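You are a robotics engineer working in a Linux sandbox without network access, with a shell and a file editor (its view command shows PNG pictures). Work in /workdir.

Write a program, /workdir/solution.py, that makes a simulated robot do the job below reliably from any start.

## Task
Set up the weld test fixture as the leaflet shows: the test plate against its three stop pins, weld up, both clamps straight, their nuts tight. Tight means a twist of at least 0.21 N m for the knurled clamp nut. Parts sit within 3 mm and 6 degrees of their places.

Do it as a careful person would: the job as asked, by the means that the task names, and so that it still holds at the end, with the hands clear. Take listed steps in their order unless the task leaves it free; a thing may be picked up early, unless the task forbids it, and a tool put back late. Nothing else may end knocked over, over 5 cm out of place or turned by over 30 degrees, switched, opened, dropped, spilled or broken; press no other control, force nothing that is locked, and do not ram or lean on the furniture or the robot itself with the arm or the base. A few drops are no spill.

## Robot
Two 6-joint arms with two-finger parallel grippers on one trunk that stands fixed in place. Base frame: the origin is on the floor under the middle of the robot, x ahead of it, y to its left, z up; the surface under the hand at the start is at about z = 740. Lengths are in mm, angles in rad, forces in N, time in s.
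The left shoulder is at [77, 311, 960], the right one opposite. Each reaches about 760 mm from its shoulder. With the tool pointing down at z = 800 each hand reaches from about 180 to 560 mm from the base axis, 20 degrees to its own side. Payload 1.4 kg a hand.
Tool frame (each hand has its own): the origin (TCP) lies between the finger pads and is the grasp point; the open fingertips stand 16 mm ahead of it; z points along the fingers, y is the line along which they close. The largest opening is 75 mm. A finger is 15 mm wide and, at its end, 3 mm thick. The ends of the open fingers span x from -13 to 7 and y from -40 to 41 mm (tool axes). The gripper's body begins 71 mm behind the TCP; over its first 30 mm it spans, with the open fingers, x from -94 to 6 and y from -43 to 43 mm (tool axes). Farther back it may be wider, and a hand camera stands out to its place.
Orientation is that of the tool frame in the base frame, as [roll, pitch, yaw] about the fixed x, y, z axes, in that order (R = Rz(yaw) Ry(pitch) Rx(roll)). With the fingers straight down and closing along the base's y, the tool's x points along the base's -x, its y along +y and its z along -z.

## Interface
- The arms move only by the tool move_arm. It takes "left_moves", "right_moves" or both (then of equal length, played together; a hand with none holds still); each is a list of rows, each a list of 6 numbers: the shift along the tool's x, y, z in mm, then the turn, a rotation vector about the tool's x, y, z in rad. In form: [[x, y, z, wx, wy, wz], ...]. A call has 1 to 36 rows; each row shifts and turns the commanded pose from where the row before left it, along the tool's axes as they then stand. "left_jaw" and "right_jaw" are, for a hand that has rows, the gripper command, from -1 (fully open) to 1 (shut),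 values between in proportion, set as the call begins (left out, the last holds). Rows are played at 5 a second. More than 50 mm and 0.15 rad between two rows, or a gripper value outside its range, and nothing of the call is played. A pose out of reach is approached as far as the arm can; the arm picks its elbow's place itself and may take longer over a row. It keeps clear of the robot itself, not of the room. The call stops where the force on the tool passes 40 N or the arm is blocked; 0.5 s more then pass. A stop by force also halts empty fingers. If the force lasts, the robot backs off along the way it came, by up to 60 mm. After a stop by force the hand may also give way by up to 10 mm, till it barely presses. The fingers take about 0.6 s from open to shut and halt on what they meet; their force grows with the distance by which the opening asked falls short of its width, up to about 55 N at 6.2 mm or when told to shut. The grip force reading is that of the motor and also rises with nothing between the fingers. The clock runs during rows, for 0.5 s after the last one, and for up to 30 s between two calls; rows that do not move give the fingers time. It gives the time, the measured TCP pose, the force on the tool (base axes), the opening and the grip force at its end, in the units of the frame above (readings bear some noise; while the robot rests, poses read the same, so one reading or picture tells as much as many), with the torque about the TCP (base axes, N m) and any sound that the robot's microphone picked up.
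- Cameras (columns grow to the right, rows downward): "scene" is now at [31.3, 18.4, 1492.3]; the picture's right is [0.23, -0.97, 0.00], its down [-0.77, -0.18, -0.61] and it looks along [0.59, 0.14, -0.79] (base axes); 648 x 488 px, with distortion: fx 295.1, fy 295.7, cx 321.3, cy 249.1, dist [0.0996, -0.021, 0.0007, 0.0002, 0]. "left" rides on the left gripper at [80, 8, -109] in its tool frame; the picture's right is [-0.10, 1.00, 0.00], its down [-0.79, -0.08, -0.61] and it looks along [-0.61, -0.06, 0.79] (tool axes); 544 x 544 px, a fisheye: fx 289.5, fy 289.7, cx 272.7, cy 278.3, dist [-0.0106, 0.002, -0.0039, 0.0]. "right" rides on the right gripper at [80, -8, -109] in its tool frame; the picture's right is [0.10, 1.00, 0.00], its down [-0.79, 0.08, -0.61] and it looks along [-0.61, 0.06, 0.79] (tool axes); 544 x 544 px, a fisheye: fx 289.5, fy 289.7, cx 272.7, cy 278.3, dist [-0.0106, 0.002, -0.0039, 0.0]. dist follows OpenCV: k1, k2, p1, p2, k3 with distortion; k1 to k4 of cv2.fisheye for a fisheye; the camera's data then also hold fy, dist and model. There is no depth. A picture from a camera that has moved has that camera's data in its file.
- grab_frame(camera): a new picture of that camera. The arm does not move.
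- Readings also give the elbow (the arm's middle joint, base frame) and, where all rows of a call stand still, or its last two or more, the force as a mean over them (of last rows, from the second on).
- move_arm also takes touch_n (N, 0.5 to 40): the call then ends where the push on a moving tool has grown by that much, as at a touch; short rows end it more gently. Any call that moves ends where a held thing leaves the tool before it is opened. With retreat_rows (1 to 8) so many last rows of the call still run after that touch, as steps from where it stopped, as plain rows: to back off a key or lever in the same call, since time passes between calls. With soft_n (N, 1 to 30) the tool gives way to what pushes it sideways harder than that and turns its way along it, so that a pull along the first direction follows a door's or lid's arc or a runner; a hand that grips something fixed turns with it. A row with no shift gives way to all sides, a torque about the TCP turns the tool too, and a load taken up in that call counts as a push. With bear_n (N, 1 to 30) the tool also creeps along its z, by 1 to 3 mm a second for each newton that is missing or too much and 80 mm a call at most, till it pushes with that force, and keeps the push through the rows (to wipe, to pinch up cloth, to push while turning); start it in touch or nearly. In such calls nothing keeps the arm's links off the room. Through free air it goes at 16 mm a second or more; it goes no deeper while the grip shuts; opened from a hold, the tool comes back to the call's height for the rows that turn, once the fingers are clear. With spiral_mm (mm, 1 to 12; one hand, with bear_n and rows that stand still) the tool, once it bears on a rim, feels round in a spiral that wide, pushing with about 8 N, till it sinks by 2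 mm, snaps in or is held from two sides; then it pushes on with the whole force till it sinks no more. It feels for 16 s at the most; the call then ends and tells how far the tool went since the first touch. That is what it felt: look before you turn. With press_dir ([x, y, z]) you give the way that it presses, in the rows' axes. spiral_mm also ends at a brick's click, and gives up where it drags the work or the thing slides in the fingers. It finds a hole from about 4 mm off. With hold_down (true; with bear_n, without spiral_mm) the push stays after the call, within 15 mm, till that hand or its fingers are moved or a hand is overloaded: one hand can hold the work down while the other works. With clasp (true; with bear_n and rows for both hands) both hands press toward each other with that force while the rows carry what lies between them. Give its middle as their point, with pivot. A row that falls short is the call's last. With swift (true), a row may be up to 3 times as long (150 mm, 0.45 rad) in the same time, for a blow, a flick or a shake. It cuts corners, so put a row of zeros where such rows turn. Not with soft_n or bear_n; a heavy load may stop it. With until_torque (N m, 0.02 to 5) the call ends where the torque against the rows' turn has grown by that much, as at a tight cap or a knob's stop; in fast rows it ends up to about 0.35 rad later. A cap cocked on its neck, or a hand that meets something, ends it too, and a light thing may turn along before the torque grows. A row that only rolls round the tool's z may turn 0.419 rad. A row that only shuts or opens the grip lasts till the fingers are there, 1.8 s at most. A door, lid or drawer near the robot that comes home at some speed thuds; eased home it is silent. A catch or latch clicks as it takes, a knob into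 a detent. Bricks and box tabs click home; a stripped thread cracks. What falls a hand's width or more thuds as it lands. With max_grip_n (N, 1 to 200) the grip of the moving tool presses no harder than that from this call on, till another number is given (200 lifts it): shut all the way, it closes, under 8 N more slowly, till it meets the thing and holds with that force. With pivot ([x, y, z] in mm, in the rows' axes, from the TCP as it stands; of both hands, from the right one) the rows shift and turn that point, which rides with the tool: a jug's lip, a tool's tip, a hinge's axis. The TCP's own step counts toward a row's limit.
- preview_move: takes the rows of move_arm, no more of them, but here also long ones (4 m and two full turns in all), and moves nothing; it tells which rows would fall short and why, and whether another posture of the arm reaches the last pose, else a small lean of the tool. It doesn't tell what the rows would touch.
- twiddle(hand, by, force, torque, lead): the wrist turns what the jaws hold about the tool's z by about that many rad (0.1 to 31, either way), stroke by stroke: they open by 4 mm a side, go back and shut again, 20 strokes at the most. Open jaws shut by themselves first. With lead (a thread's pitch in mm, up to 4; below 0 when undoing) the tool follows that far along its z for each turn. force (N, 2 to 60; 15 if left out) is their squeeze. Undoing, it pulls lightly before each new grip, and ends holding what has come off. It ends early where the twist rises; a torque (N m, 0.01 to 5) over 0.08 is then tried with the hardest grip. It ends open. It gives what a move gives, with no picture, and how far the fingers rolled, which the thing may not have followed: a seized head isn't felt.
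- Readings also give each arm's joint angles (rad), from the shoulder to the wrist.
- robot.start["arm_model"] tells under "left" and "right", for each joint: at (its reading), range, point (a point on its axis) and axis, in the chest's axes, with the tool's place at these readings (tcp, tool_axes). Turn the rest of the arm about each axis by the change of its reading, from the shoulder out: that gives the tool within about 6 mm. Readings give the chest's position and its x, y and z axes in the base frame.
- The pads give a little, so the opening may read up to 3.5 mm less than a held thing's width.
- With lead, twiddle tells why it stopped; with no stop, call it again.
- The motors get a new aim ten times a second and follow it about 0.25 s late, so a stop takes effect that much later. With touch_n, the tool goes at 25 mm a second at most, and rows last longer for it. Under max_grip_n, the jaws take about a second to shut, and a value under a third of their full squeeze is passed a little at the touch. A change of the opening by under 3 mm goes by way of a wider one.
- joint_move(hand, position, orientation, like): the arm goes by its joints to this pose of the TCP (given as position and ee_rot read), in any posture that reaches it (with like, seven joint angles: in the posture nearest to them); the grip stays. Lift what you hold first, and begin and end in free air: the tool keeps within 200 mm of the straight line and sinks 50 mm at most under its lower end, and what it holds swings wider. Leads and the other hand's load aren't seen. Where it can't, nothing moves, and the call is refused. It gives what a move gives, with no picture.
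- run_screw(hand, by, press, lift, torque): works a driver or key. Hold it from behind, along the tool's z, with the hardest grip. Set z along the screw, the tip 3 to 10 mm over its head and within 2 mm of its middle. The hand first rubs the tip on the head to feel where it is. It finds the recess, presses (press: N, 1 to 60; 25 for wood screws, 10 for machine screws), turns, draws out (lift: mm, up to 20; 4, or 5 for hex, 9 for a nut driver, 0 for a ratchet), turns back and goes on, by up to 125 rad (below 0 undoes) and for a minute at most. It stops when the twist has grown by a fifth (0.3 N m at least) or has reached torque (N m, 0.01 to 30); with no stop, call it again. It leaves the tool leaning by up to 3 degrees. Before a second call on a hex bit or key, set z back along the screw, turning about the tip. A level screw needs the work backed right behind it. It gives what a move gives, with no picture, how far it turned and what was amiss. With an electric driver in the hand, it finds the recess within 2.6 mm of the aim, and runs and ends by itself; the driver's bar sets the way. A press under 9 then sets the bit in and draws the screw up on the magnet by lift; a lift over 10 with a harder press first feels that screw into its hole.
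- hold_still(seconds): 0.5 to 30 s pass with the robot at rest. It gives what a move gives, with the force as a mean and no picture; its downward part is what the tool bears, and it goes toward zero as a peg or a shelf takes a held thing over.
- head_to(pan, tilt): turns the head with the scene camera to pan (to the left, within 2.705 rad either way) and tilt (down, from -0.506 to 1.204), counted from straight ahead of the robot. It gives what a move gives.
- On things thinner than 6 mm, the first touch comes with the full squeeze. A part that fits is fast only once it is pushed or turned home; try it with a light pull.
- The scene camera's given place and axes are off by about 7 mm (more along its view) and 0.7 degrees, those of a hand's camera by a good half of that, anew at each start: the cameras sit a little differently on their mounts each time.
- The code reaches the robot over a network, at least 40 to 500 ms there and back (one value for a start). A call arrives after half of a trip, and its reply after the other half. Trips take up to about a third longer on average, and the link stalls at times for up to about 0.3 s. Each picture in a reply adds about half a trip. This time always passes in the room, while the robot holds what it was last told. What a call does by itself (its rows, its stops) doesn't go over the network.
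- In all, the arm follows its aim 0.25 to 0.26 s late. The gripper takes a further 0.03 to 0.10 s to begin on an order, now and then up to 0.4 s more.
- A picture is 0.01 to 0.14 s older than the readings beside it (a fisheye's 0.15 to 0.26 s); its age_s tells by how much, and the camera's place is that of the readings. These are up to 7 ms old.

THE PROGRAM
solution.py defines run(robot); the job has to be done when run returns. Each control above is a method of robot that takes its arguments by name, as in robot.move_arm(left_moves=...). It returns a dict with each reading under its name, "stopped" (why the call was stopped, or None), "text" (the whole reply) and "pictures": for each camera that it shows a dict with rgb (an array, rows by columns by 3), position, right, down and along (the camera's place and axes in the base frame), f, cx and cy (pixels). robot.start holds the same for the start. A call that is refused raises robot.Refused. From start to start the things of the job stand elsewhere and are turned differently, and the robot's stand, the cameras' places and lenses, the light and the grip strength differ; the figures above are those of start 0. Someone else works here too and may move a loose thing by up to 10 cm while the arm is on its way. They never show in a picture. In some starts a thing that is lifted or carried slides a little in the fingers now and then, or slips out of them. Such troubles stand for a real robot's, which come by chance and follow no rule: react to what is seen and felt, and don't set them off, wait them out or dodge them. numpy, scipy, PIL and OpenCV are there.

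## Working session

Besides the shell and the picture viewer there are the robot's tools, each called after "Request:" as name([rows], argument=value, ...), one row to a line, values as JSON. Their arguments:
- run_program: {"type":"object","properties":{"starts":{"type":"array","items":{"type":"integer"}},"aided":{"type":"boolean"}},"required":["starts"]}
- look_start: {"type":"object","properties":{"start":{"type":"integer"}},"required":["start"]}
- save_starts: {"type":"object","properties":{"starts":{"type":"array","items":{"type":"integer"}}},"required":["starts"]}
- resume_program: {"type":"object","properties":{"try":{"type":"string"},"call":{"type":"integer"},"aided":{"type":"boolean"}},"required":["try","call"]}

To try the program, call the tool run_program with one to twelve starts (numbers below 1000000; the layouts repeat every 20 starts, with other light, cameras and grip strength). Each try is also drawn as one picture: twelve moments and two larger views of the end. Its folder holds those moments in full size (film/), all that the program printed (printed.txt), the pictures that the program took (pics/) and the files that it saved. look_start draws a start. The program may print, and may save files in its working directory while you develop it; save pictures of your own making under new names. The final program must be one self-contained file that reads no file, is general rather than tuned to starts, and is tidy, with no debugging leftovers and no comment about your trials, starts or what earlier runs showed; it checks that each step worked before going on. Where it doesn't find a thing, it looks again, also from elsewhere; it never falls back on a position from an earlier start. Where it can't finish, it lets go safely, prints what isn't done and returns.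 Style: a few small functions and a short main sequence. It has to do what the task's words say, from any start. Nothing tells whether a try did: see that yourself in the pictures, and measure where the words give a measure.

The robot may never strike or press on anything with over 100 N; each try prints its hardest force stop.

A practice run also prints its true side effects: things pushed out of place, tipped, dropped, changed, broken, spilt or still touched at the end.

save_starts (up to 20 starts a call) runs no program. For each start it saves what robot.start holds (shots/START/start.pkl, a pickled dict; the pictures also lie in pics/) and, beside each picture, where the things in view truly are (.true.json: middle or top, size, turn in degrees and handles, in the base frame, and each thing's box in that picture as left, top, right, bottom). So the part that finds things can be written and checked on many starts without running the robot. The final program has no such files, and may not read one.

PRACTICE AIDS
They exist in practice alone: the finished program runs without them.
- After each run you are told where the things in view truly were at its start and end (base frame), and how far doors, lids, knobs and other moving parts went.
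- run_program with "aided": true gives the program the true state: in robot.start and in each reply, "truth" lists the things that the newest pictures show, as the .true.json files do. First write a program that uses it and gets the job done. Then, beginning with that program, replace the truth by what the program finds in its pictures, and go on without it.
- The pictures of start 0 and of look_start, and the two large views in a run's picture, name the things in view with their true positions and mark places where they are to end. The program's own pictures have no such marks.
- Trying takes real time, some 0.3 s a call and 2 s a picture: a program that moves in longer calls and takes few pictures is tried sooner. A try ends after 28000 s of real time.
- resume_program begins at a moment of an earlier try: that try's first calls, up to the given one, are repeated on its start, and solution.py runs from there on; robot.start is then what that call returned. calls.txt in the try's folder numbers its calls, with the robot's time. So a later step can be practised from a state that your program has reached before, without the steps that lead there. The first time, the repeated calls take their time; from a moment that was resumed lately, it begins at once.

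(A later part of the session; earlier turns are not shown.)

```bash
cd /workdir && cat src/f_cell.py src/g_survey.py src/h_planning.py
```

```text
# ---------------------------------------------------------------- seeing and moving in the work cell

def line(A, B, step=12., turn=.1):
    """Poses along the straight way from A to B."""
    twist = twist_between(A, B)
    n = int(max(norm(twist[:3]) / step, norm(twist[3:]) / turn)) + 1
    return np.array([nudged(A, twist * s) for s in np.linspace(0, 1, n + 1)])


def raised(T, height):
    return shifted(T, UP * height)


class Cell:
    """The robot and what it knows of the things on the bench."""

    def __init__(self, robot):
        self.robot = robot
        self.arms = self.left, self.right = Arm(robot, "left"), Arm(robot, "right")
        self.left.other, self.right.other = self.right, self.left
        self.fixture = make("fixture")
        self.things, self.placed, self.calibrated = [make("trunk", np.eye(4))], [], False
        self.displaced = {}  # where things stood before the work shifted them

    def without(self, *bodies):
        return [b for b in self.things if b not in bodies]

    def scene_picture(self, pan=0.):
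        self.robot.head_to(pan=pan, tilt=.95)
        view = View(self.robot.grab_frame(camera="scene")["pictures"]["scene"])
        if self.fixture in self.things:
            self.anchor(view, np.array([12, 12, 3, .002, .002, .012]), self.fixture.T)
        view.hands = [arm.body() for arm in self.arms]
        return view

    def picture(self, arm):
        if not (arm.settled and arm.other.settled):
            reply = self.robot.hold_still(seconds=.5)
            for each in self.arms:
                each.take(reply)
                each.estimate()
                each.settled = True
        view = View(self.robot.grab_frame(camera=arm.side)["pictures"][arm.side])
        arm.reading = view.T @ inv(arm.given_mount)
        return arm.carry(view)

    def anchor(self, view, spread, frame=None):
        """Corrects the view's pose by the fixture, if that shows well."""
        before = view.T
        fit = Fit([view], [self.fixture], self.things, spread, of_camera=True, frame=frame)
        if fit.share > .5 and fit.count > 40:
            return fit
        view.T = before
        return None

    def look(self, arm):
        """A hand picture; where it shows the fixture, it also calibrates the arm."""
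        view = self.picture(arm)
        fit = self.anchor(view, 1.3 * arm.calibration.spread(arm.reading))
        #D was = arm.T
        if fit:
            arm.calibration.observe(arm.reading, view.T @ inv(arm.mount), fit.information)
        view.anchored = bool(fit)
        #D arm.estimate(); note("  look", arm.side, bool(fit) and "%.2f/%d" % (fit.share, fit.count), tw(was, arm.T))
        return arm.carry(view)

    def clearance(self, arm, tools, opening, things, load=None, floor=BENCH_Z):
        """For each tool pose, the room in mm between each bit of the hand or its load and the things or bench."""
        centres, radii, wanted = arm.spheres(tools, opening)
        radii = radii + wanted
        if load is not None:
            centres = np.concatenate([centres, load @ tools[:, :3, :3].transpose(0, 2, 1) + tools[:, None, :3, 3]], 1)
            radii = np.r_[radii, np.zeros(len(load))]
        room = np.minimum(centres[..., 2] - floor - radii, 25)
        radii = np.broadcast_to(radii, room.shape)
        for body in things:
            local = apply(inv(body.T), centres)
            for solid in body.solids:
                near = norm(local - solid.middle) < solid.radius + radii + room
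                room[near] = np.minimum(room[near], solid.distance(local[near]) - radii[near] - 12 * (body.kind == "hand"))
        return room

    def route(self, arm, goal, height):
        """Up to a height, drawn in as far as reach demands, across by the joints, and down to the goal."""
        def top(T):
            inward = unit((arm.shoulder - apply(T, -WRIST_TO_TOOL)) * (1, 1, 0))
            poses = shifted(raised(T, max(height - T[2, 3], 0)), np.outer(range(0, 150, 5), inward))
            return poses[np.minimum(arm.calibration.joints_for(poses)[1], min(arm.calibration.joints_for(T)[1], 0)).argmax()]

        start = arm.calibration.true_pose(arm.command)
        tops = top(start), top(goal)
        joints = inverse(np.array(tops), arm.sign)[0]
        across = forward(np.linspace(*joints, int(np.abs(joints[1] - joints[0]).max() / .03) + 2), arm.sign)[0]
        return np.concatenate([line(start, tops[0]), across, line(tops[1], goal)])

    def ready_jaws(self, arm, opening):
        """Lifts the hand until nothing is in the fingers' way, and sets their opening."""
        tools = shifted(arm.T, np.outer(range(0, 90, 10), UP))
        room = np.min([self.clearance(arm, tools, width, self.things).min(1) for width in np.linspace(arm.opening, opening, 6)], 0)
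        level = np.minimum(room, 4).argmax()
        if level:
            arm.move(tools[level], step=15)
        arm.set_jaws(opening, 2)

    def travel(self, arm, goal, opening=None, make_way=True):
        """Moves by the lowest way that keeps clear of everything; the other arm makes way or is avoided."""
        if opening is not None and abs(opening - arm.opening) > 2:
            self.ready_jaws(arm, opening)
        things, best = self.without(arm.held) + ([] if make_way else [arm.other.body()]), (-np.inf, None)
        for height in (0, 810, 830, 855, 880, 920, 970, 1030):
            path = self.route(arm, goal, height)
            room = self.clearance(arm, path, arm.opening, things, arm.load()).min(1)
            gone = np.r_[0, np.cumsum(norm(np.diff(path[:, :2, 3], axis=0)))]
            wanted = np.minimum(np.minimum(room[0] + .3 * gone, room[-1] + .3 * (gone[-1] - gone)) - 4, 15)
            spare = arm.calibration.joints_for(path)[1]
            merit = min((room - wanted).min(), 100 * (spare.min() - min(spare[0], spare[-1], 0) + .08))
            best = max(best, (merit, path), key=lambda b: b[0])
            if merit >= 0:
                break
        #D note("  travel", arm.side, goal[:3, 3], "top %.0f" % best[1][:, 2, 3].max(), "merit %.1f" % best[0])
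        if best[0] < -14:
            raise Trouble(f"no free way for the {arm.side} arm")
        if make_way and self.clearance(arm, best[1], arm.opening, [arm.other.body()], arm.load(), floor=0).min() < 8:
            self.park(arm.other)
        arm.follow(best[1])
        if arm.stopped:
            raise Trouble(f"the {arm.side} arm was stopped on its way")

    def park(self, arm):
        goal = aimed((260, 460 * arm.sign, 990), 0, 0)
        if norm(arm.T[:3, 3] - goal[:3, 3]) > 40:
            self.travel(arm, goal, make_way=False)

    def calibrate(self, arm):
        """Learns where the camera sits by the fingers, and where the arm is by the fixture."""
        views, side = [], arm.sign
        for place, heading, tilt in (((-200, 220, 170), -45, 10), ((-90, 150, 130), -45, 30), ((-130, 50, 130), -10, 35),
                                     ((-40, 170, 130), -60, 50), ((-230, 120, 120), -30, 20), ((-150, 300, 130), -60, 15)):
            self.travel(arm, aimed(apply(self.fixture.T, np.multiply(place, (1, side, 1))), side * heading * DEG, tilt * DEG), 75)
            views.append(self.look(arm))
        if sum(view.anchored for view in views) < 3:
            raise Trouble(f"the {arm.side} camera does not find the fixture")

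    def find_mount(self, arm):
        """Fits the open fingers to the hand's own pictures of the bare bench."""
        views = []
        for y in (440, 360):
            self.travel(arm, aimed((330, y * arm.sign, 920), 0, -15 * DEG), 75)
            views.append(self.picture(arm))
            views[-1].T, views[-1].hands = arm.given_mount, []
        model = Body("fingers", fingers(arm.opening, "black"), T=np.eye(4))
        fit = Fit(views, [model], [], np.array([5, 5, 5, .007, .007, .007]), frame=arm.given_mount)
        #D note("mount", arm.side, "%.2f" % fit.share, fit.change * U6)
        if fit.share > .4:
            arm.mount = inv(model.T) @ arm.given_mount


# ---------------------------------------------------------------- the survey

def spun(rest, span, step=10):
    return [flat(yaw=a * DEG) @ rest for a in range(-span // 2, span // 2, step)]


RESTS = dict(fixture=spun(flat(z=BLOCK), 80), shield=spun(flat(z=8), 180), rack=spun(flat(z=BLOCK), 180),
             plate=spun(flat(), 180), clamp=spun(flat(), 360), nut=[flat()], washer=[flat()])
QUALITY = dict(fixture=.25, plate=.3, clamp=.3, washer=.1)


def overviews(cell):
    """Pictures of the bench from the head, then from the hands."""
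    for arm in cell.arms:
        cell.park(arm)
    yield cell.scene_picture()
    for pan in (-.3, .3):
        yield cell.scene_picture(pan)
    for arm in cell.arms[::-1] if cell.calibrated else ():
        for x, y in ((430, 380), (560, 330), (520, 180), (400, 120)):
            cell.travel(arm, aimed((x, y * arm.sign, 900), -25 * DEG * arm.sign, (x - 450) / 10 * DEG), 75)
            yield cell.look(arm)
        cell.park(arm)


def together(cell, body):
    """The body and, if it is a holder or sits in one, all else that moves with it; the holder comes last."""
    holder = body.holder or body
    return [b for b in cell.things if b.holder is holder] + [holder]


def enter(cell, view, body):
    """Enters a newly found thing among the known ones, and with it what stands behind, under or in it."""
    cell.things.append(body)
    if body.kind == "fixture":
        board = make("leaflet", body.T @ flat(175, 10, -BLOCK))
        board.T = Evidence(view, cell.things).match(board, 100)[2]
        Fit([view], [board], cell.things, np.array([15, 15, 0, 0, 0, .08]))
        #D note("  leaflet", tw(body.T, board.T))
        cell.things.append(board)
    if body.kind == "shield":
        body.holder = make("stand", raised(body.T, 14))
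        cell.things.append(body.holder)
    if body.kind == "rack":
        evidence = Evidence(view, cell.things)
        for hole in RACK_HOLES:
            pegs = [make(kind, body.T @ flat(*hole)) for kind in PEGS]
            cell.things.append(max(pegs, key=lambda peg: evidence.match(peg, 2)[1]))
            cell.things[-1].holder = body


def relocate(cell, body, T):
    """Gives a known thing, and all that moves with it, a new place."""
    members = together(cell, body)
    turn = wrap(yaw_of(T) - yaw_of(body.T), np.pi if len(members) > 1 else 2 * np.pi)
    motion = flat(*T[:3, 3], turn) @ pose(p=-body.T[:3, 3])
    #D note("  MOVED", body.kind, tw(body.T, motion @ body.T))
    for member in members:
        member.T = motion @ member.T


def locate(cell, bodies):
    """Finds things that stand on the bench, from as many viewpoints as it takes."""
    for view in overviews(cell):
        for body in list(bodies):
            unknown = [member for b in bodies for member in together(cell, b)]
            quality, T = Evidence(view, cell.without(*unknown)).find(body, RESTS[body.kind])
            if quality < QUALITY.get(body.kind, .15):
                continue
            bodies.remove(body)
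            if body in cell.things:
                relocate(cell, body, T)
            else:
                body.T = T
                enter(cell, view, body)
        if not bodies:
            return
    raise Trouble("not found: " + ", ".join(body.kind for body in bodies))


def survey(cell):
    locate(cell, [cell.fixture, make("shield"), make("rack")])
    for arm in cell.arms:
        cell.find_mount(arm)
        cell.calibrate(arm)
        cell.park(arm)
    cell.calibrated = True
    find_moved(cell)
    locate(cell, [make(kind) for kind in ("plate", "clamp", "clamp", "nut", "nut", "washer", "washer")])


def find_moved(cell, *ignored):
    """Looks over the bench, and finds those loose things anew that have left their places."""
    loose = [b for b in cell.without(cell.fixture, *cell.placed, *ignored) if b.kind in RESTS]
    evidence = Evidence(next(overviews(cell)), cell.without(*(m for b in loose for m in together(cell, b))))
    #D note("  presence", [(b.kind, "%.2f" % evidence.match(b, 6)[1]) for b in loose])
    gone = [b for b in loose if evidence.match(b, 6)[1] < QUALITY.get(b.kind, .3)]
    if gone:
        with contextlib.suppress(Trouble):  # each is looked for more closely when its turn comes
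            locate(cell, gone)


# ---------------------------------------------------------------- choosing grips

YAWS = np.array([flat(yaw=a * DEG) for a in range(-180, 180, 6)])
SETBACKS = dict(plate=(0, 10), clamp=(0, 16))
HARD = 30.  # effort from which a pose counts as out of reach


def pinching(point, heading, tilt):
    """Tool poses that pinch a point with the finger corners that lie lowest."""
    corner = np.multiply.outer(np.clip(1.4 + 6 * np.sin(tilt), -2, PINCH[0]), (1, 0, 0)) + PINCH * UP
    return aimed(point, heading, tilt) @ pose(p=-corner)


def grid(*axes):
    return np.array(list(itertools.product(*axes)), float).T


def holds(part, setbacks, askew=(0,)):
    """Tool poses in the part's frame that grip it, and how much each is disliked."""
    middle, is_round = part.solids[0].middle[2], part.kind in ROUND
    setback, skew, heading, pitch = grid(setbacks, askew, (0,) if is_round else (0, np.pi), np.arange(-180, 180, 3) * DEG)
    height = middle - min(2, middle / 4) * np.sign(np.cos(pitch))
    tools = pinching(np.c_[-setback * np.cos(heading), 0 * height, height], heading + skew * DEG, pitch)
    return tools, setback / 40 + (skew / 12) ** 2


def effort(cell, arm, tools, opening, things):
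    """How awkward each tool pose is, by the joints' limits and the room around the hand."""
    shape, tools = tools.shape[:-2], tools.reshape(-1, 4, 4)
    q, spare = arm.calibration.joints_for(tools)
    spare = np.minimum(spare, arm.calibration.joints_for(raised(tools, 50))[1] + .05)
    cost = (np.maximum(.2 - spare, 0) / .13) ** 2 + .7 * q[:, 5] ** 2 + (np.arccos(-.999 * tools[:, 2, 2]) - .55) ** 2
    reached = (spare > -.06) & (tools[:, 2, 2] < -.1)
    for some in np.array_split(np.flatnonzero(reached), reached.sum() // 500 + 1) if reached.any() else ():
        room = cell.clearance(arm, tools[some], opening, things)
        cost[some] += np.maximum(-room.min(1), 0) ** 2 + .2 * np.exp(-np.maximum(room, 0) / 3).sum(1)
    return np.where(reached, cost, np.inf).reshape(shape)


def gap(points, things):
    return min(solid.distance(apply(inv(body.T), points)).min() for body in things for solid in body.solids)


def open_width(part):
    return 75 if part.kind == "shield" else WIDTH[part.kind] * 1.2 + 13


def resting(part, R):
    """The pose in which the part, turned by R, touches the plane z = 0."""
    return pose(R, -UP * (part.outline() @ R[2]).min())


def upright(part):
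    return part.T[2, 2] > .7


def free_spot(things):
    return max(grid(range(300, 480, 20), range(-120, 121, 20), [BENCH_Z]).T,
               key=lambda p: min(gap(p + 5 * UP, things), 85) - .25 * norm(p[:2] - (400, 0)))


def stopovers(part, things):
    """Poses (rest by yaw) on a free spot of the bench where a part can be gripped anew by either hand."""
    spot, quarters = free_spot(things), range(1 if upright(part) or part.kind not in ROUND else 4)
    return np.array([shifted(YAWS[::2] @ resting(part, rot((0, k * np.pi / 2, 0))), spot) for k in quarters])


def plan(cell, part, goals, dislike):
    """The next leg of the easiest way to one of the goals: arm, hold, first and last pose, and whether it is the last leg."""
    things, (tools, own) = cell.without(part), holds(part, SETBACKS.get(part.kind, (0,)))

    def efforts(poses, opening):  # by arm, pose and hold
        return np.array([effort(cell, arm, poses[:, None] @ tools, opening, things) for arm in cell.arms])

    starts = np.array([T for T in part.T @ YAWS if abs(T[2, 1]) < .06] if part.kind in ROUND else [part.T])
    take, put = efforts(starts, open_width(part)) + own, efforts(goals, WIDTH[part.kind] + 7) + np.reshape(dislike, (-1, 1))
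    if take.min() > HARD:
        return None
    ends, onward = goals, put
    if (take.min(1) + put.min(1)).min() > 6:
        stops = stopovers(part, things)
        ends, via = np.concatenate([goals, *stops]), efforts(np.concatenate(stops), open_width(part))
        if part.kind in PEGS:
            via[:, :stops.shape[1]] = np.inf  # a peg does not stand on its shank
        for _ in range(3):
            rest = (via + own + onward.min(1)[:, None]).min((0, 2)).reshape(stops.shape[:2]) + 2
            if part.kind in ROUND:
                rest[::2] = rest[::2].min(1, keepdims=True)
            onward = np.concatenate([put, via + rest.reshape(-1, 1)], 1)
    total = take.min(1) + onward.min(1)
    arm, hold = np.unravel_index(total.argmin(), total.shape)
    start, end = take[arm, :, hold].argmin(), onward[arm, :, hold].argmin()
    #D note("  plan", part.kind, cell.arms[arm].side, "take %.1f on %.1f" % (take[arm, start, hold], onward[arm, end, hold]), "direct %.1f" % (take.min(1) + put.min(1)).min(), "from", ht(starts[start] @ tools[hold]), "to", ht(ends[end] @ tools[hold]), end < len(goals))
    if total.min() > 2 * HARD:
        raise Trouble(f"no grip brings the {part.kind} to its place")
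    return cell.arms[arm], tools[hold], starts[start], ends[end], end < len(goals)


def look_closely(cell, point):
    """A picture of a place on the bench or fixture, from the hand that gets near it most easily."""
    back, heading, tilt = grid((0, 50, 100, 150), np.arange(-80, 81, 10) * DEG, np.arange(10, 61, 10) * DEG)
    tools = pinching(np.c_[point[0] - back * np.cos(heading), point[1] - back * np.sin(heading), 845 + 0 * back], heading, tilt)
    cost = np.array([effort(cell, arm, tools, 75, cell.things) + back / 30 for arm in cell.arms])
    if cost.min() > 2 * HARD:
        raise Trouble("a part lies out of reach")
    arm = cell.arms[cost.min(1).argmin()]
    cell.travel(arm, tools[cost.min(0).argmin()], 75)
    return cell.look(arm)


def watch(cell, worker, part):
    """Brings the other hand's camera to where it sees the part across the worker's own line of sight."""
    helper, points, things = worker.other, apply(part.T, part.outline()), cell.without(part)
    target, hands = points.mean(0), [worker.body(raised(worker.T, h)) for h in (0, -50, 50)]
    own_sight = unit(target - apply(worker.T, worker.mount[:3, 3]))

    def worth(T):
        eye = apply(T, helper.mount[:3, 3])
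        seen = cast(eye, unit(points - eye), things + [hands[0], helper.body(T)])[0] > norm(points - eye) - 1
        return seen.mean() * min(norm(np.cross(own_sight, unit(target - eye))), .85) / norm(target - eye)

    bearing, dip, distance, turn, tilt = grid(np.arange(16, 101, 14) * -helper.sign * DEG, (.4, .7), (220, 270, 330, 420),
                                              (0, .4 * helper.sign), (1.15, 1.35))
    tools = aimed(target - aimed((0, 0, 0), bearing, np.pi / 2 - dip)[:, :3, 2] * distance[:, None], bearing + turn, tilt - dip)
    tools = np.concatenate([[helper.T], tools @ pose(p=-helper.mount[:3, 3])])
    fine = (helper.calibration.joints_for(tools)[1] > .03) & (cell.clearance(helper, tools, 75, things + hands).min(1) > 15)
    best = max(np.flatnonzero(fine), key=lambda i: worth(tools[i]) * (1.25 if i == 0 else 1), default=0)
    #D note("  watch", best, fine.sum(), "%.2f" % (worth(tools[best]) * 250))
    if best:
        cell.travel(helper, tools[best], 75, make_way=False)
```

```bash
cd /workdir && cat src/i_handling.py src/j_steps.py
```

```text
# ---------------------------------------------------------------- handling parts

def refit(cell, views, bodies, spread, rise=0.):
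    """Fits resting bodies, as one, to pictures. Gives the share of edges that agree, or 0 and leaves the poses."""
    before, last = [body.T for body in bodies], bodies[-1]
    turn, lean = 0 if last.kind in ROUND and upright(last) else spread / 70, .03 * (last.kind == "shield")
    fit = Fit(views, bodies, cell.things, np.array([spread, spread, rise, lean, lean, turn]), frame=pose(p=last.T[:3, 3]))
    #D note("  refit", last.kind, "%.2f/%d" % (fit.share, fit.count), fit.change * U6, last.T[:3, 3])
    if fit.share < .45:
        for body, T in zip(bodies, before):
            body.T = T
    return fit.share * (fit.share >= .45)


def measure(cell, arm, spread):
    """Fits the held part to pictures from both hands, which tells how it sits in the fingers."""
    views, part = [cell.look(arm.other), cell.look(arm)], arm.held
    best, start = (.42, None), part.T
    for scale in (spread, 5, 12):
        part.T = start
        fit = Fit(views, [part], cell.things, scale * np.array([1, .7, 1, .005, .02, .005]), frame=arm.T @ pose(p=PINCH))
        #D note("  measure", part.kind, scale, "%.2f/%d" % (fit.share, fit.count), tw(start, part.T))
        if fit.share > best[0]:
            best = fit.share + .1, part.T
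        if best[0] > .75:
            break
    if best[1] is None:
        arm.estimate()
        raise Trouble(f"the {part.kind} has shifted in the fingers")
    arm.grip = inv(arm.T) @ best[1]
    arm.estimate()


def grip(cell, arm, part, hold):
    """Comes down on a resting part, looking on the way, and shuts the jaws on it."""
    def tool(height=0.):
        return raised((flat(*part.T[:3, 3], yaw_of(part.T)) if part.holder else part.T) @ hold, height)

    clear = apply(part.T, part.outline())[:, 2].max() - apply(tool(), PINCH)[2] + 9
    for height, spread in ((65, 7), (clear, 2.5)):
        cell.travel(arm, tool(height), open_width(part))
        views = [cell.look(arm)]
        if not refit(cell, views, together(cell, part), spread, 1.2) or (part.holder and not refit(cell, views, [part], .8)):
            raise Lost(part)
    arm.move(tool(clear), tool(4), step=8, rest=1)
    arm.reach(tool(), 1., 3, step=4, free=False)
    #D note("  at grasp", tw(tool(), arm.T), arm.force)
    arm.set_jaws(0)
    #D note("  closed", tw(tool(), arm.T), arm.force, arm.opening)
    if arm.opening < least_opening(part):
        raise Lost(part)
    arm.held, arm.grip, part.holder = part, inv(arm.T) @ part.T, None
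    arm.grip[1, 3] -= apply(arm.grip, part.solids[0].middle)[1] * (part.kind in ROUND)


def lift(arm, height):
    arm.move(raised(arm.T, height), step=4, free=False)


def let_go(arm, room=8.):
    arm.held = None
    arm.set_jaws(min(arm.opening + 1.5 + room, 75), max_grip_n=200)
    arm.move(raised(arm.T, 35), step=8, free=False)


def set_down(cell, arm, goal):
    """Lowers the held part until it rests, and lets go of it."""
    part = arm.held
    arm.move(raised(goal, 5) @ inv(arm.grip), step=6, rest=1)
    arm.move(raised(goal, -2) @ inv(arm.grip), step=2, free=False)
    #D note("  set down", tw(goal, part.T), arm.force)
    let_go(arm)
    part.T = goal


def put_aside(cell, arm):
    """Lays what the hand holds on a free spot of the bench."""
    part, things = arm.held, cell.without(arm.held)
    goals = shifted(YAWS @ resting(part, part.T[:3, :3]), free_spot(things))
    goal = goals[effort(cell, arm, goals @ inv(arm.grip), arm.opening + 10, things).argmin()]
    cell.travel(arm, raised(goal, 15) @ inv(arm.grip))
    set_down(cell, arm, goal)


def drag_nearer(cell, part):
    """Turns and slides a long part that no hand can grip squarely, so that it points at the nearer arm."""
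    arm, things = cell.arms[int(part.T[1, 3] < 0)], cell.without(part)
    tools, dislike = holds(part, np.array([0, .35, .7]) * part.solids[0].radius, range(-30, 31, 6))
    cost = effort(cell, arm, part.T @ tools, 75, things) + dislike
    #D note("  drag", cost.min(), ht(tools[cost.argmin()]))
    if cost.min() > HARD:
        raise Trouble(f"the {part.kind} is out of reach")
    grip(cell, arm, part, tools[cost.argmin()])
    outward = unit((part.T[:3, 3] - arm.shoulder) * (1, 1, 0))
    turn = wrap(np.arctan2(outward[1], outward[0]) - np.arctan2(arm.T[1, 2], arm.T[0, 2]))
    goal = turned(part.T, UP * np.clip(turn, -.8, .8), part.T[:3, 3])
    goal = max((shifted(goal, -outward * pull) for pull in (45, 30, 15, 0)), key=lambda T: min(gap(apply(T, part.outline()), things), 35))
    arm.move(raised(goal, 1) @ inv(arm.grip), step=6, turn=.08, free=False)
    let_go(arm, 20)


def bring(cell, part, goals, dislike=0.):
    """Picks the part up in a hold that reaches one of the goals; gives the arm and that goal."""
    for _ in range(6):
        leg = plan(cell, part, goals, dislike)
        if not leg:
            drag_nearer(cell, part)
            continue
        arm, hold, part.T, end, last = leg
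        grip(cell, arm, part, hold)
        lift(arm, 18)
        if last:
            return arm, end
        cell.travel(arm, raised(end, 15) @ inv(arm.grip))
        set_down(cell, arm, end)
    raise Trouble(f"the {part.kind} could not be brought within reach")


def hover(cell, arm, goal, height):
    """Holds the part over its goal, in view of both hands."""
    cell.travel(arm, raised(goal, height + 6) @ inv(arm.grip))
    watch(cell, arm, arm.held)
    measure(cell, arm, 1.5)


def mate(cell, arm, goal, entry):
    """Fits the held part into its hole or over its stud, which it meets at a height over the goal, and pushes it home."""
    part = arm.held
    hover(cell, arm, goal, entry + 4)
    for offset in [(0, 0)] * 3 + list(circle(1.3, sides=5)) + list(circle(2.3, sides=7)):
        arm.move(raised(goal, entry + 4) @ inv(arm.grip), step=5, rest=1)
        measure(cell, arm, .7)
        aim = shifted(goal, (*offset, 0))
        #D note("  hover", tw(aim, part.T), arm.force)
        arm.move(raised(aim, entry - 6) @ inv(arm.grip), step=2.5, free=False)
        #D note("  down", tw(aim, part.T), arm.force)
        if part.T[2, 3] - goal[2, 3] < entry - 1.7:
            arm.move(raised(goal, -2) @ inv(arm.grip), step=3, free=False)
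            #D note("  home", tw(goal, part.T), arm.force)
            if part.T[2, 3] - goal[2, 3] < 4:
                let_go(arm)
                part.T = goal
                return
        lift(arm, goal[2, 3] + entry + 3 - part.T[2, 3])
    raise Trouble(f"the {part.kind} does not go in")


def inspect(cell, part, guesses, spread, rise=0., views=None):
    """Fits a resting part to pictures, by default from both hands, from whichever guess suits best."""
    views, results = views or [cell.look(arm) for arm in cell.arms], []
    for part.T in guesses:
        results.append((refit(cell, views, [part], spread, rise), part.T))
    share, part.T = max(results, key=lambda result: result[0])
    if not share:
        raise Lost(part)


NOSE = np.array([-3.6, 0., 15.4])  # the edge of the shut fingertips that leads when the tool leans forward


def push(cell, part, point, bearing, distance, slant=0., angles=range(-60, 61, 6)):
    """Pushes with shut fingertips, which point at one of some angles to the push, on a point in the part's frame."""
    way, start = flat(yaw=bearing)[:3, 0], apply(part.T, point)
    off, tilt = grid(np.array(angles) * DEG, np.arange(45, 76, 3) * DEG)
    tools = aimed(-np.outer(2.65 * np.abs(np.sin(off)) + 2.2 * np.cos(off), way), bearing + off, tilt) @ pose(p=-NOSE)
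    cost = np.array([sum(effort(cell, arm, shifted(tools, start + way * s), 0, cell.things if s < 0 else cell.without(part))
                         for s in (-6, distance)) + off ** 2 for arm in cell.arms])
    if cost.min() > 2 * HARD:
        raise Trouble(f"the {part.kind} cannot be pushed into place")
    arm, tool = cell.arms[cost.min(1).argmin()], tools[cost.min(0).argmin()]
    #D note("  push", part.kind, arm.side, "%.1f mm cost %.1f" % (distance, cost.min()), ht(tool))
    cell.travel(arm, shifted(tool, start - 7 * way + 20 * UP), 0)
    watch(cell, arm, part)
    cell.look(arm)
    arm.move(shifted(tool, start - 5 * way), step=6, rest=1)
    stroke, aim = apply(flat(yaw=bearing), (1, slant, 0)), distance - 1
    arm.move(shifted(tool, start - way), shifted(tool, start + aim * stroke), step=1.5, free=False)
    for _ in range(4):
        short = distance - (apply(arm.T, NOSE) - apply(tool, NOSE) - start) @ way
        #D note("  short %.1f" % short)
        if short < .4:
            break
        aim += min(short, 1.)
        arm.move(shifted(tool, start + aim * stroke), free=False)
    #D note("  pushed", tw(shifted(tool, start), arm.T), arm.force)
    arm.move(shifted(tool, start - 5 * way), shifted(tool, start - 15 * way + 35 * UP), step=6, free=False)


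# ---------------------------------------------------------------- the leaflet's steps

def turn_from(seat, part):
    return wrap(yaw_of(part.T) - yaw_of(seat), 2 * np.pi if part.kind == "clamp" else np.pi)


def set_round(cell, part, seat):
    """A peg goes into its hole, a washer over its stud, and a nut onto the start of the thread."""
    height = seat[2, 3] - cell.fixture.T[2, 3]
    rest = THREAD_TOP if part.kind == "nut" else height
    arm, goal = bring(cell, part, raised(seat, rest - height) @ YAWS)
    mate(cell, arm, goal, SHANK if part.kind in PEGS else STUD_TOP - rest)


def check_round(cell, part, seat):
    inspect(cell, part, [seat], 1., 2.)
    if norm(part.T[:3, 3] - seat[:3, 3]) > 2.8:
        raise Trouble(f"a {part.kind} is not seated")


def set_plate(cell, part, seat):
    """Lays the plate on its buttons a little short of the pins, leaning it as far as reach demands."""
    lean, turn, flip = grid(np.arange(0, 22, 3) * DEG, np.arange(-10, 11, 5) * DEG, (0, np.pi))
    goals = np.array([turned(flat(-3.5 - 30 * abs(t), -3 - 20 * abs(t), 14, np.pi / 2 + t + f), (0, -b, 0), (-18, 0, 14))
                      for b, t, f in zip(lean, turn, flip)])
    arm, goal = bring(cell, part, cell.fixture.T @ goals, (lean / .15) ** 2 + (turn / .08) ** 2)
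    #D note("  plate goal", tw(seat, goal))
    hover(cell, arm, goal, 12)
    set_down(cell, arm, goal)
    part.T = flat(*goal[:2, 3], seat[2, 3], yaw_of(seat) + turn_from(seat, part))


def seat_plate(cell, part, seat):
    """Pushes the plate against the two pins behind it and the one at its left end."""
    guesses = [part.T]
    for attempt in range(9):
        inspect(cell, part, guesses, 3.5)
        gaps = part.solids[0].distance(apply(inv(part.T) @ cell.fixture.T, at_height(HOLES["pin"], 20))) - WIDTH["pin"] / 2
        #D note("  gaps", gaps, tw(seat, part.T))
        if gaps.max() < (1.6 if part in cell.placed else .4) + .15 * attempt:
            return
        if gaps[:2].max() > gaps[2] or gaps[:2].min() > 2:
            push(cell, part, (0, 25, 7), yaw_of(cell.fixture.T), gaps[:2].mean() + 3.5)
        else:
            push(cell, part, (-55, 17, 7), yaw_of(seat), gaps[2] + 3.5, slant=-.25)
        guesses = [seat, seat @ flat(-gaps[2]), part.T]
    raise Trouble("the plate does not lie against its pins")


def set_clamp(cell, part, seat):
    turns = np.arange(-36, 37, 4) * DEG
    arm, goal = bring(cell, part, np.array([seat @ flat(yaw=t) for t in turns]), np.abs(turns) * 4)
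    mate(cell, arm, goal, STUD_TOP - 26)


def straighten(cell, part, seat):
    """Turns a clamp about its stud by pushing on whichever end stands out to the front."""
    front, extra, turn, guesses = -np.sign(seat[0, 1]), 0., np.inf, [part.T]
    for attempt in range(9):
        inspect(cell, part, guesses + [seat], 4.)
        turn, before = turn_from(seat, part) - .7 * DEG, turn  # the nut will drag it a little clockwise
        #D note("  clamp", tw(seat, part.T))
        if abs(turn) < (2.2 + .2 * attempt + (part in cell.placed)) * DEG:
            return
        extra, lever = extra + .6 if turn / before > .6 else 0., -32 if turn * front < 0 else 16
        play = np.clip(1 + front * twist_between(seat, part.T)[1], 0, 2)
        push(cell, part, (lever, 11 * front, 8), yaw_of(seat) + turn / 2 - front * np.pi / 2, .9 * abs(lever * turn) + play + extra)
        guesses = [seat @ flat(yaw=turn * .6)]
    raise Trouble("a clamp is not straight")


def around(nut_pose, heading, tilt):
    """Tool poses that have the nut's rim well between the pads."""
    return aimed(apply(nut_pose, (0, 0, 13)), heading, tilt) @ pose(p=(-1, 0, -8))


def plan_stroke(cell, nut, seat):
    """The arm, tilt and headings of the longest easy clockwise stroke around a nut."""
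    tilts, headings, strokes = np.arange(25, 58, 4) * DEG, np.arange(147, -148, -7) * DEG, []
    for arm in cell.arms:
        for tilt, costs in zip(tilts, effort(cell, arm, around(seat, headings, tilts[:, None]), 44, cell.without(nut))):
            runs = itertools.groupby(range(len(headings)), lambda i: costs[i] < 3.5)
            strokes += [(arm, tilt, headings[list(run)]) for easy, run in runs if easy]
    if max((len(stroke[2]) for stroke in strokes), default=0) < 4:
        raise Trouble("a nut is out of reach")
    return max(strokes, key=lambda stroke: len(stroke[2]) - 10 * stroke[1])


def recheck(cell, nut):
    """Makes sure that the plate and this nut's clamp still lie right, while they can yet be moved."""
    for part, (kind, place, _, finish) in zip(cell.placed, STEPS):
        if kind == "plate" or (kind == "clamp" and norm(part.T[:2, 3] - nut.T[:2, 3]) < 20):
            finish(cell, part, cell.fixture.T @ place)


def tighten(cell, nut, seat):
    """Runs the nut down stroke by stroke, until it is seen at its seat and has twice withstood twice the twist asked."""
    recheck(cell, nut)
    arm, tilt, headings = plan_stroke(cell, nut, seat)
    #D note("  strokes", arm.side, tilt / DEG, headings[[0, -1]] / DEG)
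    cell.travel(arm, raised(around(nut.T, headings[-1], tilt), 25), 44)
    cell.park(arm.other)
    cell.look(arm)
    height, firm, done = nut.T[2, 3] - seat[2, 3], 0, len(headings) - 1
    for stroke in range(int(12 * 2 * np.pi / np.ptp(headings))):
        nut.T = raised(seat, height)
        arm.move(*around(nut.T, headings[done::-1], tilt), step=16 if stroke else 8, opening=44, wait=2, free=False)
        if stroke % 3 == 0 and refit(cell, [cell.look(arm)], [nut], .4, 1.5):
            height = nut.T[2, 3] - seat[2, 3]
        arc = around(raised(seat, height), headings, tilt)
        arm.move(arc[0], arc[0], *arc, step=16, opening=0, free=False, until_torque=2 * TIGHT, max_grip_n=32 if height > .6 else 200)
        done = np.abs(wrap(headings - np.arctan2(arm.T[1, 2], arm.T[0, 2]))).argmin()
        #D note("  stroke", stroke, "h %.1f" % height, done, tw(arc[done], arm.T), arm.torque[2], arm.opening)
        height = max(height - PITCH * (headings[0] - headings[done]) / (2 * np.pi), 0)
        firm += height < 1.2 and (bool(arm.stopped) or arm.torque[2] > 2 * TIGHT)
        if firm == 2:
            break
    let_go(arm, 14)
    watch(cell, arm, nut)
    check_round(cell, nut, seat)
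    #D for b, step in zip(cell.placed, STEPS):
    #D     if b.kind == "plate" or (b.kind == "clamp" and norm(b.T[:2, 3] - nut.T[:2, 3]) < 20): inspect(cell, b, [b.T], 3.); note("  after", b.kind, tw(cell.fixture.T @ step[1], b.T))
    if firm < 2:
        raise Trouble("a nut does not get tight")


def take_shield(cell, part, goals, dislike):
    """Shuts the wide-open jaws on one end of the shield, which turns it with its stand as far as reach demands."""
    arm, tools = cell.right, pinching(SHIELD_GRIP, 0, np.arange(45, 79, 3) * DEG)
    flip, turn = grid((0, np.pi), np.arange(-45, 46, 2) * DEG)
    pivots = np.minimum(31 / np.tan(np.abs(turn)) - 75, 20)
    starts = np.array([flat(yaw=f) @ turned(np.eye(4), UP * t, np.array([x, 0, 0])) for f, t, x in zip(flip, turn, pivots)])
    plumb = flat(*part.T[:3, 3], yaw_of(part.T))
    take = effort(cell, arm, plumb @ starts[:, None] @ tools, 75, cell.without(part)) + (turn[:, None] / .22) ** 2
    put = effort(cell, arm, goals[:, None] @ tools, 16, cell.without(part)) + dislike[:, None]
    hold = np.argmin(take.min(0) + put.min(0))
    start = starts[take[:, hold].argmin()]
    #D note("  shield plan", take[:, hold].min(), put[:, hold].min(), "turn", turn[take[:, hold].argmin()] / DEG, ht(plumb @ start @ tools[hold]), ht(goals[put[:, hold].argmin()] @ tools[hold]))
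    if take[:, hold].min() + put[:, hold].min() > 2 * HARD:
        raise Trouble("the shield is out of reach")
    stand = part.holder
    grip(cell, arm, part, start @ tools[hold])
    arm.grip = inv(tools[hold])
    arm.estimate()
    if stand:
        cell.displaced[stand], stand.T = cell.displaced.get(stand, stand.T), flat(*part.T[:2, 3], stand.T[2, 3], yaw_of(part.T))
    lift(arm, 30)


def straddling(cell, part, seat):
    """The right hand's pose, and its opening, in which the fingers loosely hold the seated shield plumb."""
    turn, tilt = grid(np.arange(0, 46, 2) * DEG, np.arange(56, 80, 3) * DEG)
    tools = pinching(apply(seat, SHIELD_GRIP + 5 * UP - np.outer(np.tan(turn), (0, 6.5, 0))), yaw_of(seat) - turn, tilt)
    cost = effort(cell, cell.right, tools, 16, cell.without(part)) + 8 * turn
    #D note("  straddle", cost.min(), ht(tools[cost.argmin()]))
    return tools[cost.argmin()], 6 + 16 * np.tan(turn[cost.argmin()])


def set_shield(cell, part, seat):
    """Draws the leaning shield's lower edge into the mouth of the slot, then tips it upright so that it slides in."""
    arm, leans, axes = cell.right, np.arange(4, 36, 2) * DEG, cell.fixture.T[:3, :3]
    corner = apply(seat, (-75, 0, RAIL_TOP))
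    goals = np.array([turned(raised(seat, RAIL_TOP), -axes[:, 1] * lean, corner) for lean in leans])
    if not arm.held:
        take_shield(cell, part, goals, leans * 12)
    goal = goals[np.argmin(effort(cell, arm, goals @ inv(arm.grip), 16, cell.without(part)) + leans * 12)]
    #D note("  lean", tw(seat, goal))

    def held_at(x, y, z, pitch, yaw):
        return shifted(turned(goal, axes @ (pitch, 0, yaw) * DEG, corner), axes @ (x, y, z)) @ inv(arm.grip)

    hover(cell, arm, goal, 12)
    arm.move(held_at(1.5, 5, 5, 1.5, -.4), step=4, rest=1)
    measure(cell, arm, 1.)
    for place in ((1.5, 5, -4, 1.5, -.4), (-2.5, -3, -4, 1.5, -.4), (-2.5, -2.5, -4, -.5, -.4), (-2.5, -1.5, -4, -.5, .7)):
        arm.move(held_at(*place), step=1.5, turn=.008, free=False)
        #D note("  shield", place, tw(goal, part.T), arm.force)
    #D g = arm.grip; measure(cell, arm, 1.); note("     seen", apply(inv(raised(seat, 13)) @ part.T, [(-75, 1.5, 0), (75, 1.5, 0)]).ravel())
    tool, opening = straddling(cell, part, seat)
    arm.held = None
    arm.set_jaws(opening)
    arm.move(tool, step=2, turn=.02, free=False)
    #D note("  uprighted", tw(tool, arm.T), arm.force); cell.picture(arm.other)
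    let_go(arm, 15)
    part.T = seat


def seat_shield(cell, part, seat):
    """Pushes the shield along its slot while one of its ends rides on the rail, and stands it plumb."""
    for attempt in range(6):
        riding = [nudged(seat, np.array([4 * end, 0, 6.3, 0, -.085 * end, 0])) for end in (1, -1)]
        inspect(cell, part, [T @ pose(rot((lean, 0, 0))) for T in (seat, *riding) for lean in (-.04, .04)], 2., 2.)
        ends, lean = apply(inv(seat) @ part.T, [(-75, 0, 0), (75, 0, 0)]), twist_between(seat, part.T)[3]
        #D note("  ends", ends.ravel(), tw(seat, part.T))
        end = np.sign(ends[1, 2] - ends[0, 2])
        if ends[:, 2].max() > 2.5:
            push(cell, part, (75 * end, -5, 23 - ends[:, 2].max()), yaw_of(seat) + np.pi * (end > 0), abs(ends[:, 0].mean()) + 4,
                 angles=end * np.arange(57, 76, 6))
        elif abs(lean) > 2.5 * DEG and attempt < 3:
            tool, opening = straddling(cell, part, seat)
            tool = shifted(tool, seat[:3, 1] * np.sign(lean) * (1 + attempt / 2))
            cell.travel(cell.right, raised(tool, 25), opening + 20)
            cell.look(cell.right)
            cell.right.reach(tool, step=5)
            cell.right.set_jaws(opening)
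            let_go(cell.right, 15)
        else:
            return
    raise Trouble("the shield does not sit in its slot")


def turn_back(cell, stand, home):
    """Pushes the shield's stand round again if the grip on the shield has turned it much."""
    guesses = [stand.T, home]
    for _ in range(4):
        inspect(cell, stand, guesses, 8., views=[look_closely(cell, stand.T[:3, 3])])
        turn, side = turn_from(home, stand), -np.sign(stand.T[0, 1])
        #D note("  STAND", tw(home, stand.T))
        if abs(turn) < 18 * DEG:
            return
        end = side * np.sign(turn)
        push(cell, stand, (72 * end, 22 * side, -9), yaw_of(stand.T) - side * np.pi / 2 - turn / 3, 115 * (abs(turn) - .15))
        guesses = [turned(stand.T, -UP * turn * share, apply(stand.T, (-40 * end, 0, 0))) for share in (.25, .5, .75, 1)]
    raise Trouble("the shield's stand is still turned")


SHIELD_GRIP = np.array([-58., 0., 58.])
TIGHT = .21
STEPS = [*((kind, flat(*hole), set_round, check_round) for kind in PEGS for hole in HOLES[kind]),
         ("plate", flat(0, 0, 14, np.pi / 2), set_plate, seat_plate),
         *(("clamp", flat(0, side * STUD_Y, 26, -side * np.pi / 2), set_clamp, straighten) for side in (1, -1)),
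         *(("washer", flat(0, side * STUD_Y, 38), set_round, check_round) for side in (1, -1)),
         *(("nut", flat(0, side * STUD_Y, 46), set_round, tighten) for side in (1, -1)),
         ("shield", flat(SLOT_X, 0, 0, np.pi / 2), set_shield, seat_shield)]
```

```bash
cd /workdir && cat src/k_main.py; cat build.py; ls dev
```

```text
# ---------------------------------------------------------------- getting over mishaps

def find_again(cell, part, seat):
    """Looks for a part where it was, at its seat, and then all over the bench, however it may have come to lie."""
    views, guesses = [], (part.T, seat)
    cell.things = cell.without(part)
    for part.T in guesses:
        views.append(look_closely(cell, part.T[:3, 3]))
        if refit(cell, views[-1:], [part], 3., 3.) > .62:
            return cell.things.append(part)
    part.holder, rests = None, RESTS.get(part.kind)
    if part.kind in ROUND:
        rests = [flat(), resting(part, rot((0, np.pi, 0))), *spun(resting(part, rot((0, np.pi / 2, 0))), 360, 20)]
    for view in itertools.chain(views, overviews(cell)):
        for least in (.08, .25):
            quality, T = Evidence(view, cell.things).find(part, rests[:1] if part.kind == "washer" else rests)
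            if quality < least:
                break
            part.T, view = T, look_closely(cell, T[:3, 3])
        else:
            #D note("  FOUND", part.T[:3, 3], part.T[:3, 2])
            return cell.things.append(part)
    raise Trouble(f"the {part.kind} is not to be found")


def is_at(seat, part):
    """Whether the part lies so near its seat that the second half of its step can bring it home."""
    across, above = dict(plate=(13, 2.8), nut=(3, 12), shield=(10, 10)).get(part.kind, (2.8, 2.8))
    offset = part.T[:3, 3] - seat[:3, 3]
    return upright(part) and norm(offset[:2]) < across and -2.8 < offset[2] < above


def free_hands(cell, keep=None):
    for arm in cell.arms:
        if arm.held and arm.held.kind != keep:
            put_aside(cell, arm)
        elif not arm.held and arm.T[2, 3] < BENCH_Z + 110:
            let_go(arm)


def recover(cell, part, seat):
    """Gets the hands free and the places of things known again; tells whether the part is at its seat."""
    free_hands(cell, keep="shield")
    if cell.right.held:
        return False
    find_moved(cell, *([] if part.holder else [part]))
    find_again(cell, part, seat)
    return is_at(seat, part)


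def do_step(cell, kind, place, put, finish):
    part, seat = next(b for b in cell.without(*cell.placed) if b.kind == kind), cell.fixture.T @ place
    #D note("STEP", kind, place[:3, 3])
    for attempt in range(ATTEMPTS):
        try:
            if not (attempt and recover(cell, part, seat)):
                put(cell, part, seat)
            finish(cell, part, seat)
            #D note("  RESULT", kind, tw(seat, part.T))
            return cell.placed.append(part)
        except (Trouble, cell.robot.Refused) as trouble:
            print(f"Trying again: {trouble}.")
            #D note("TROUBLE", trouble, [f.name for f in _tb.extract_tb(trouble.__traceback__)])
    raise Trouble(f"the {kind} could not be set")


ATTEMPTS = 7
#D ATTEMPTS = 4


def assemble(cell):
    for step in STEPS[len(cell.placed):]:
        do_step(cell, *step)
        #D checkpoint(cell, step[0])
    for stand, home in cell.displaced.items():
        turn_back(cell, stand, home)


def clear_hands(cell):
    for action in (free_hands, lambda c: c.park(c.right), lambda c: c.park(c.left)) * 2:
        with contextlib.suppress(Trouble, cell.robot.Refused):
            action(cell)


def run(robot):
    cell = Cell(robot)
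    #D if RESUME: cell = restore(robot, RESUME)[0]
    try:
        #D if not RESUME: survey(cell); checkpoint(cell, "survey")
        #D """
        survey(cell)
        #D """
        assemble(cell)
        print("The fixture is set up.")
    except (Trouble, robot.Refused) as trouble:
        print(f"Stopped: {trouble}. Not done:", ", ".join(step[0] for step in STEPS[len(cell.placed):]) or "tidying up")
    clear_hands(cell)
"""build.py final | dev [extra.py] [resume RUNDIR CALL]"""
import sys,glob,re,base64
src=''.join(open(f).read() for f in sorted(glob.glob('/workdir/src/*.py')))
a=sys.argv[1:]
def build(a):
    if a[0]=='final': return re.sub(r'^ *#D .*\n','',src,flags=re.M)
    s=re.sub(r'^( *)#D ',r'\1',src,flags=re.M)+'\n\n'+open('/workdir/dev/head.py').read()+'\nRESUME=None\n'
    if 'resume' in a:
        i=a.index('resume'); d=glob.glob(f'/workdir/runs/{a[i+1]}*')[0]
        s+=f'RESUME={base64.b64encode(open(f"{d}/cp{int(a[i+2]):04d}.pkl","rb").read())!r}\n_D["n"]=_D["n0"]={int(a[i+2])}\n'
    for f in a:
        if f.endswith('.py'): s+='\n'+open(f).read()
    return s+'''
_run=run
def run(robot):
    try: _run(_Rec(robot))
    except Exception: note(_tb.format_exc()); print('CRASH', _tb.format_exc()[-300:])
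'''
if __name__=='__main__': open('/workdir/solution.py','w').write(build(a))
arm0.py
base.py
fake.py
head.py
mont.py
pics.py
replay.py
sub.py
```

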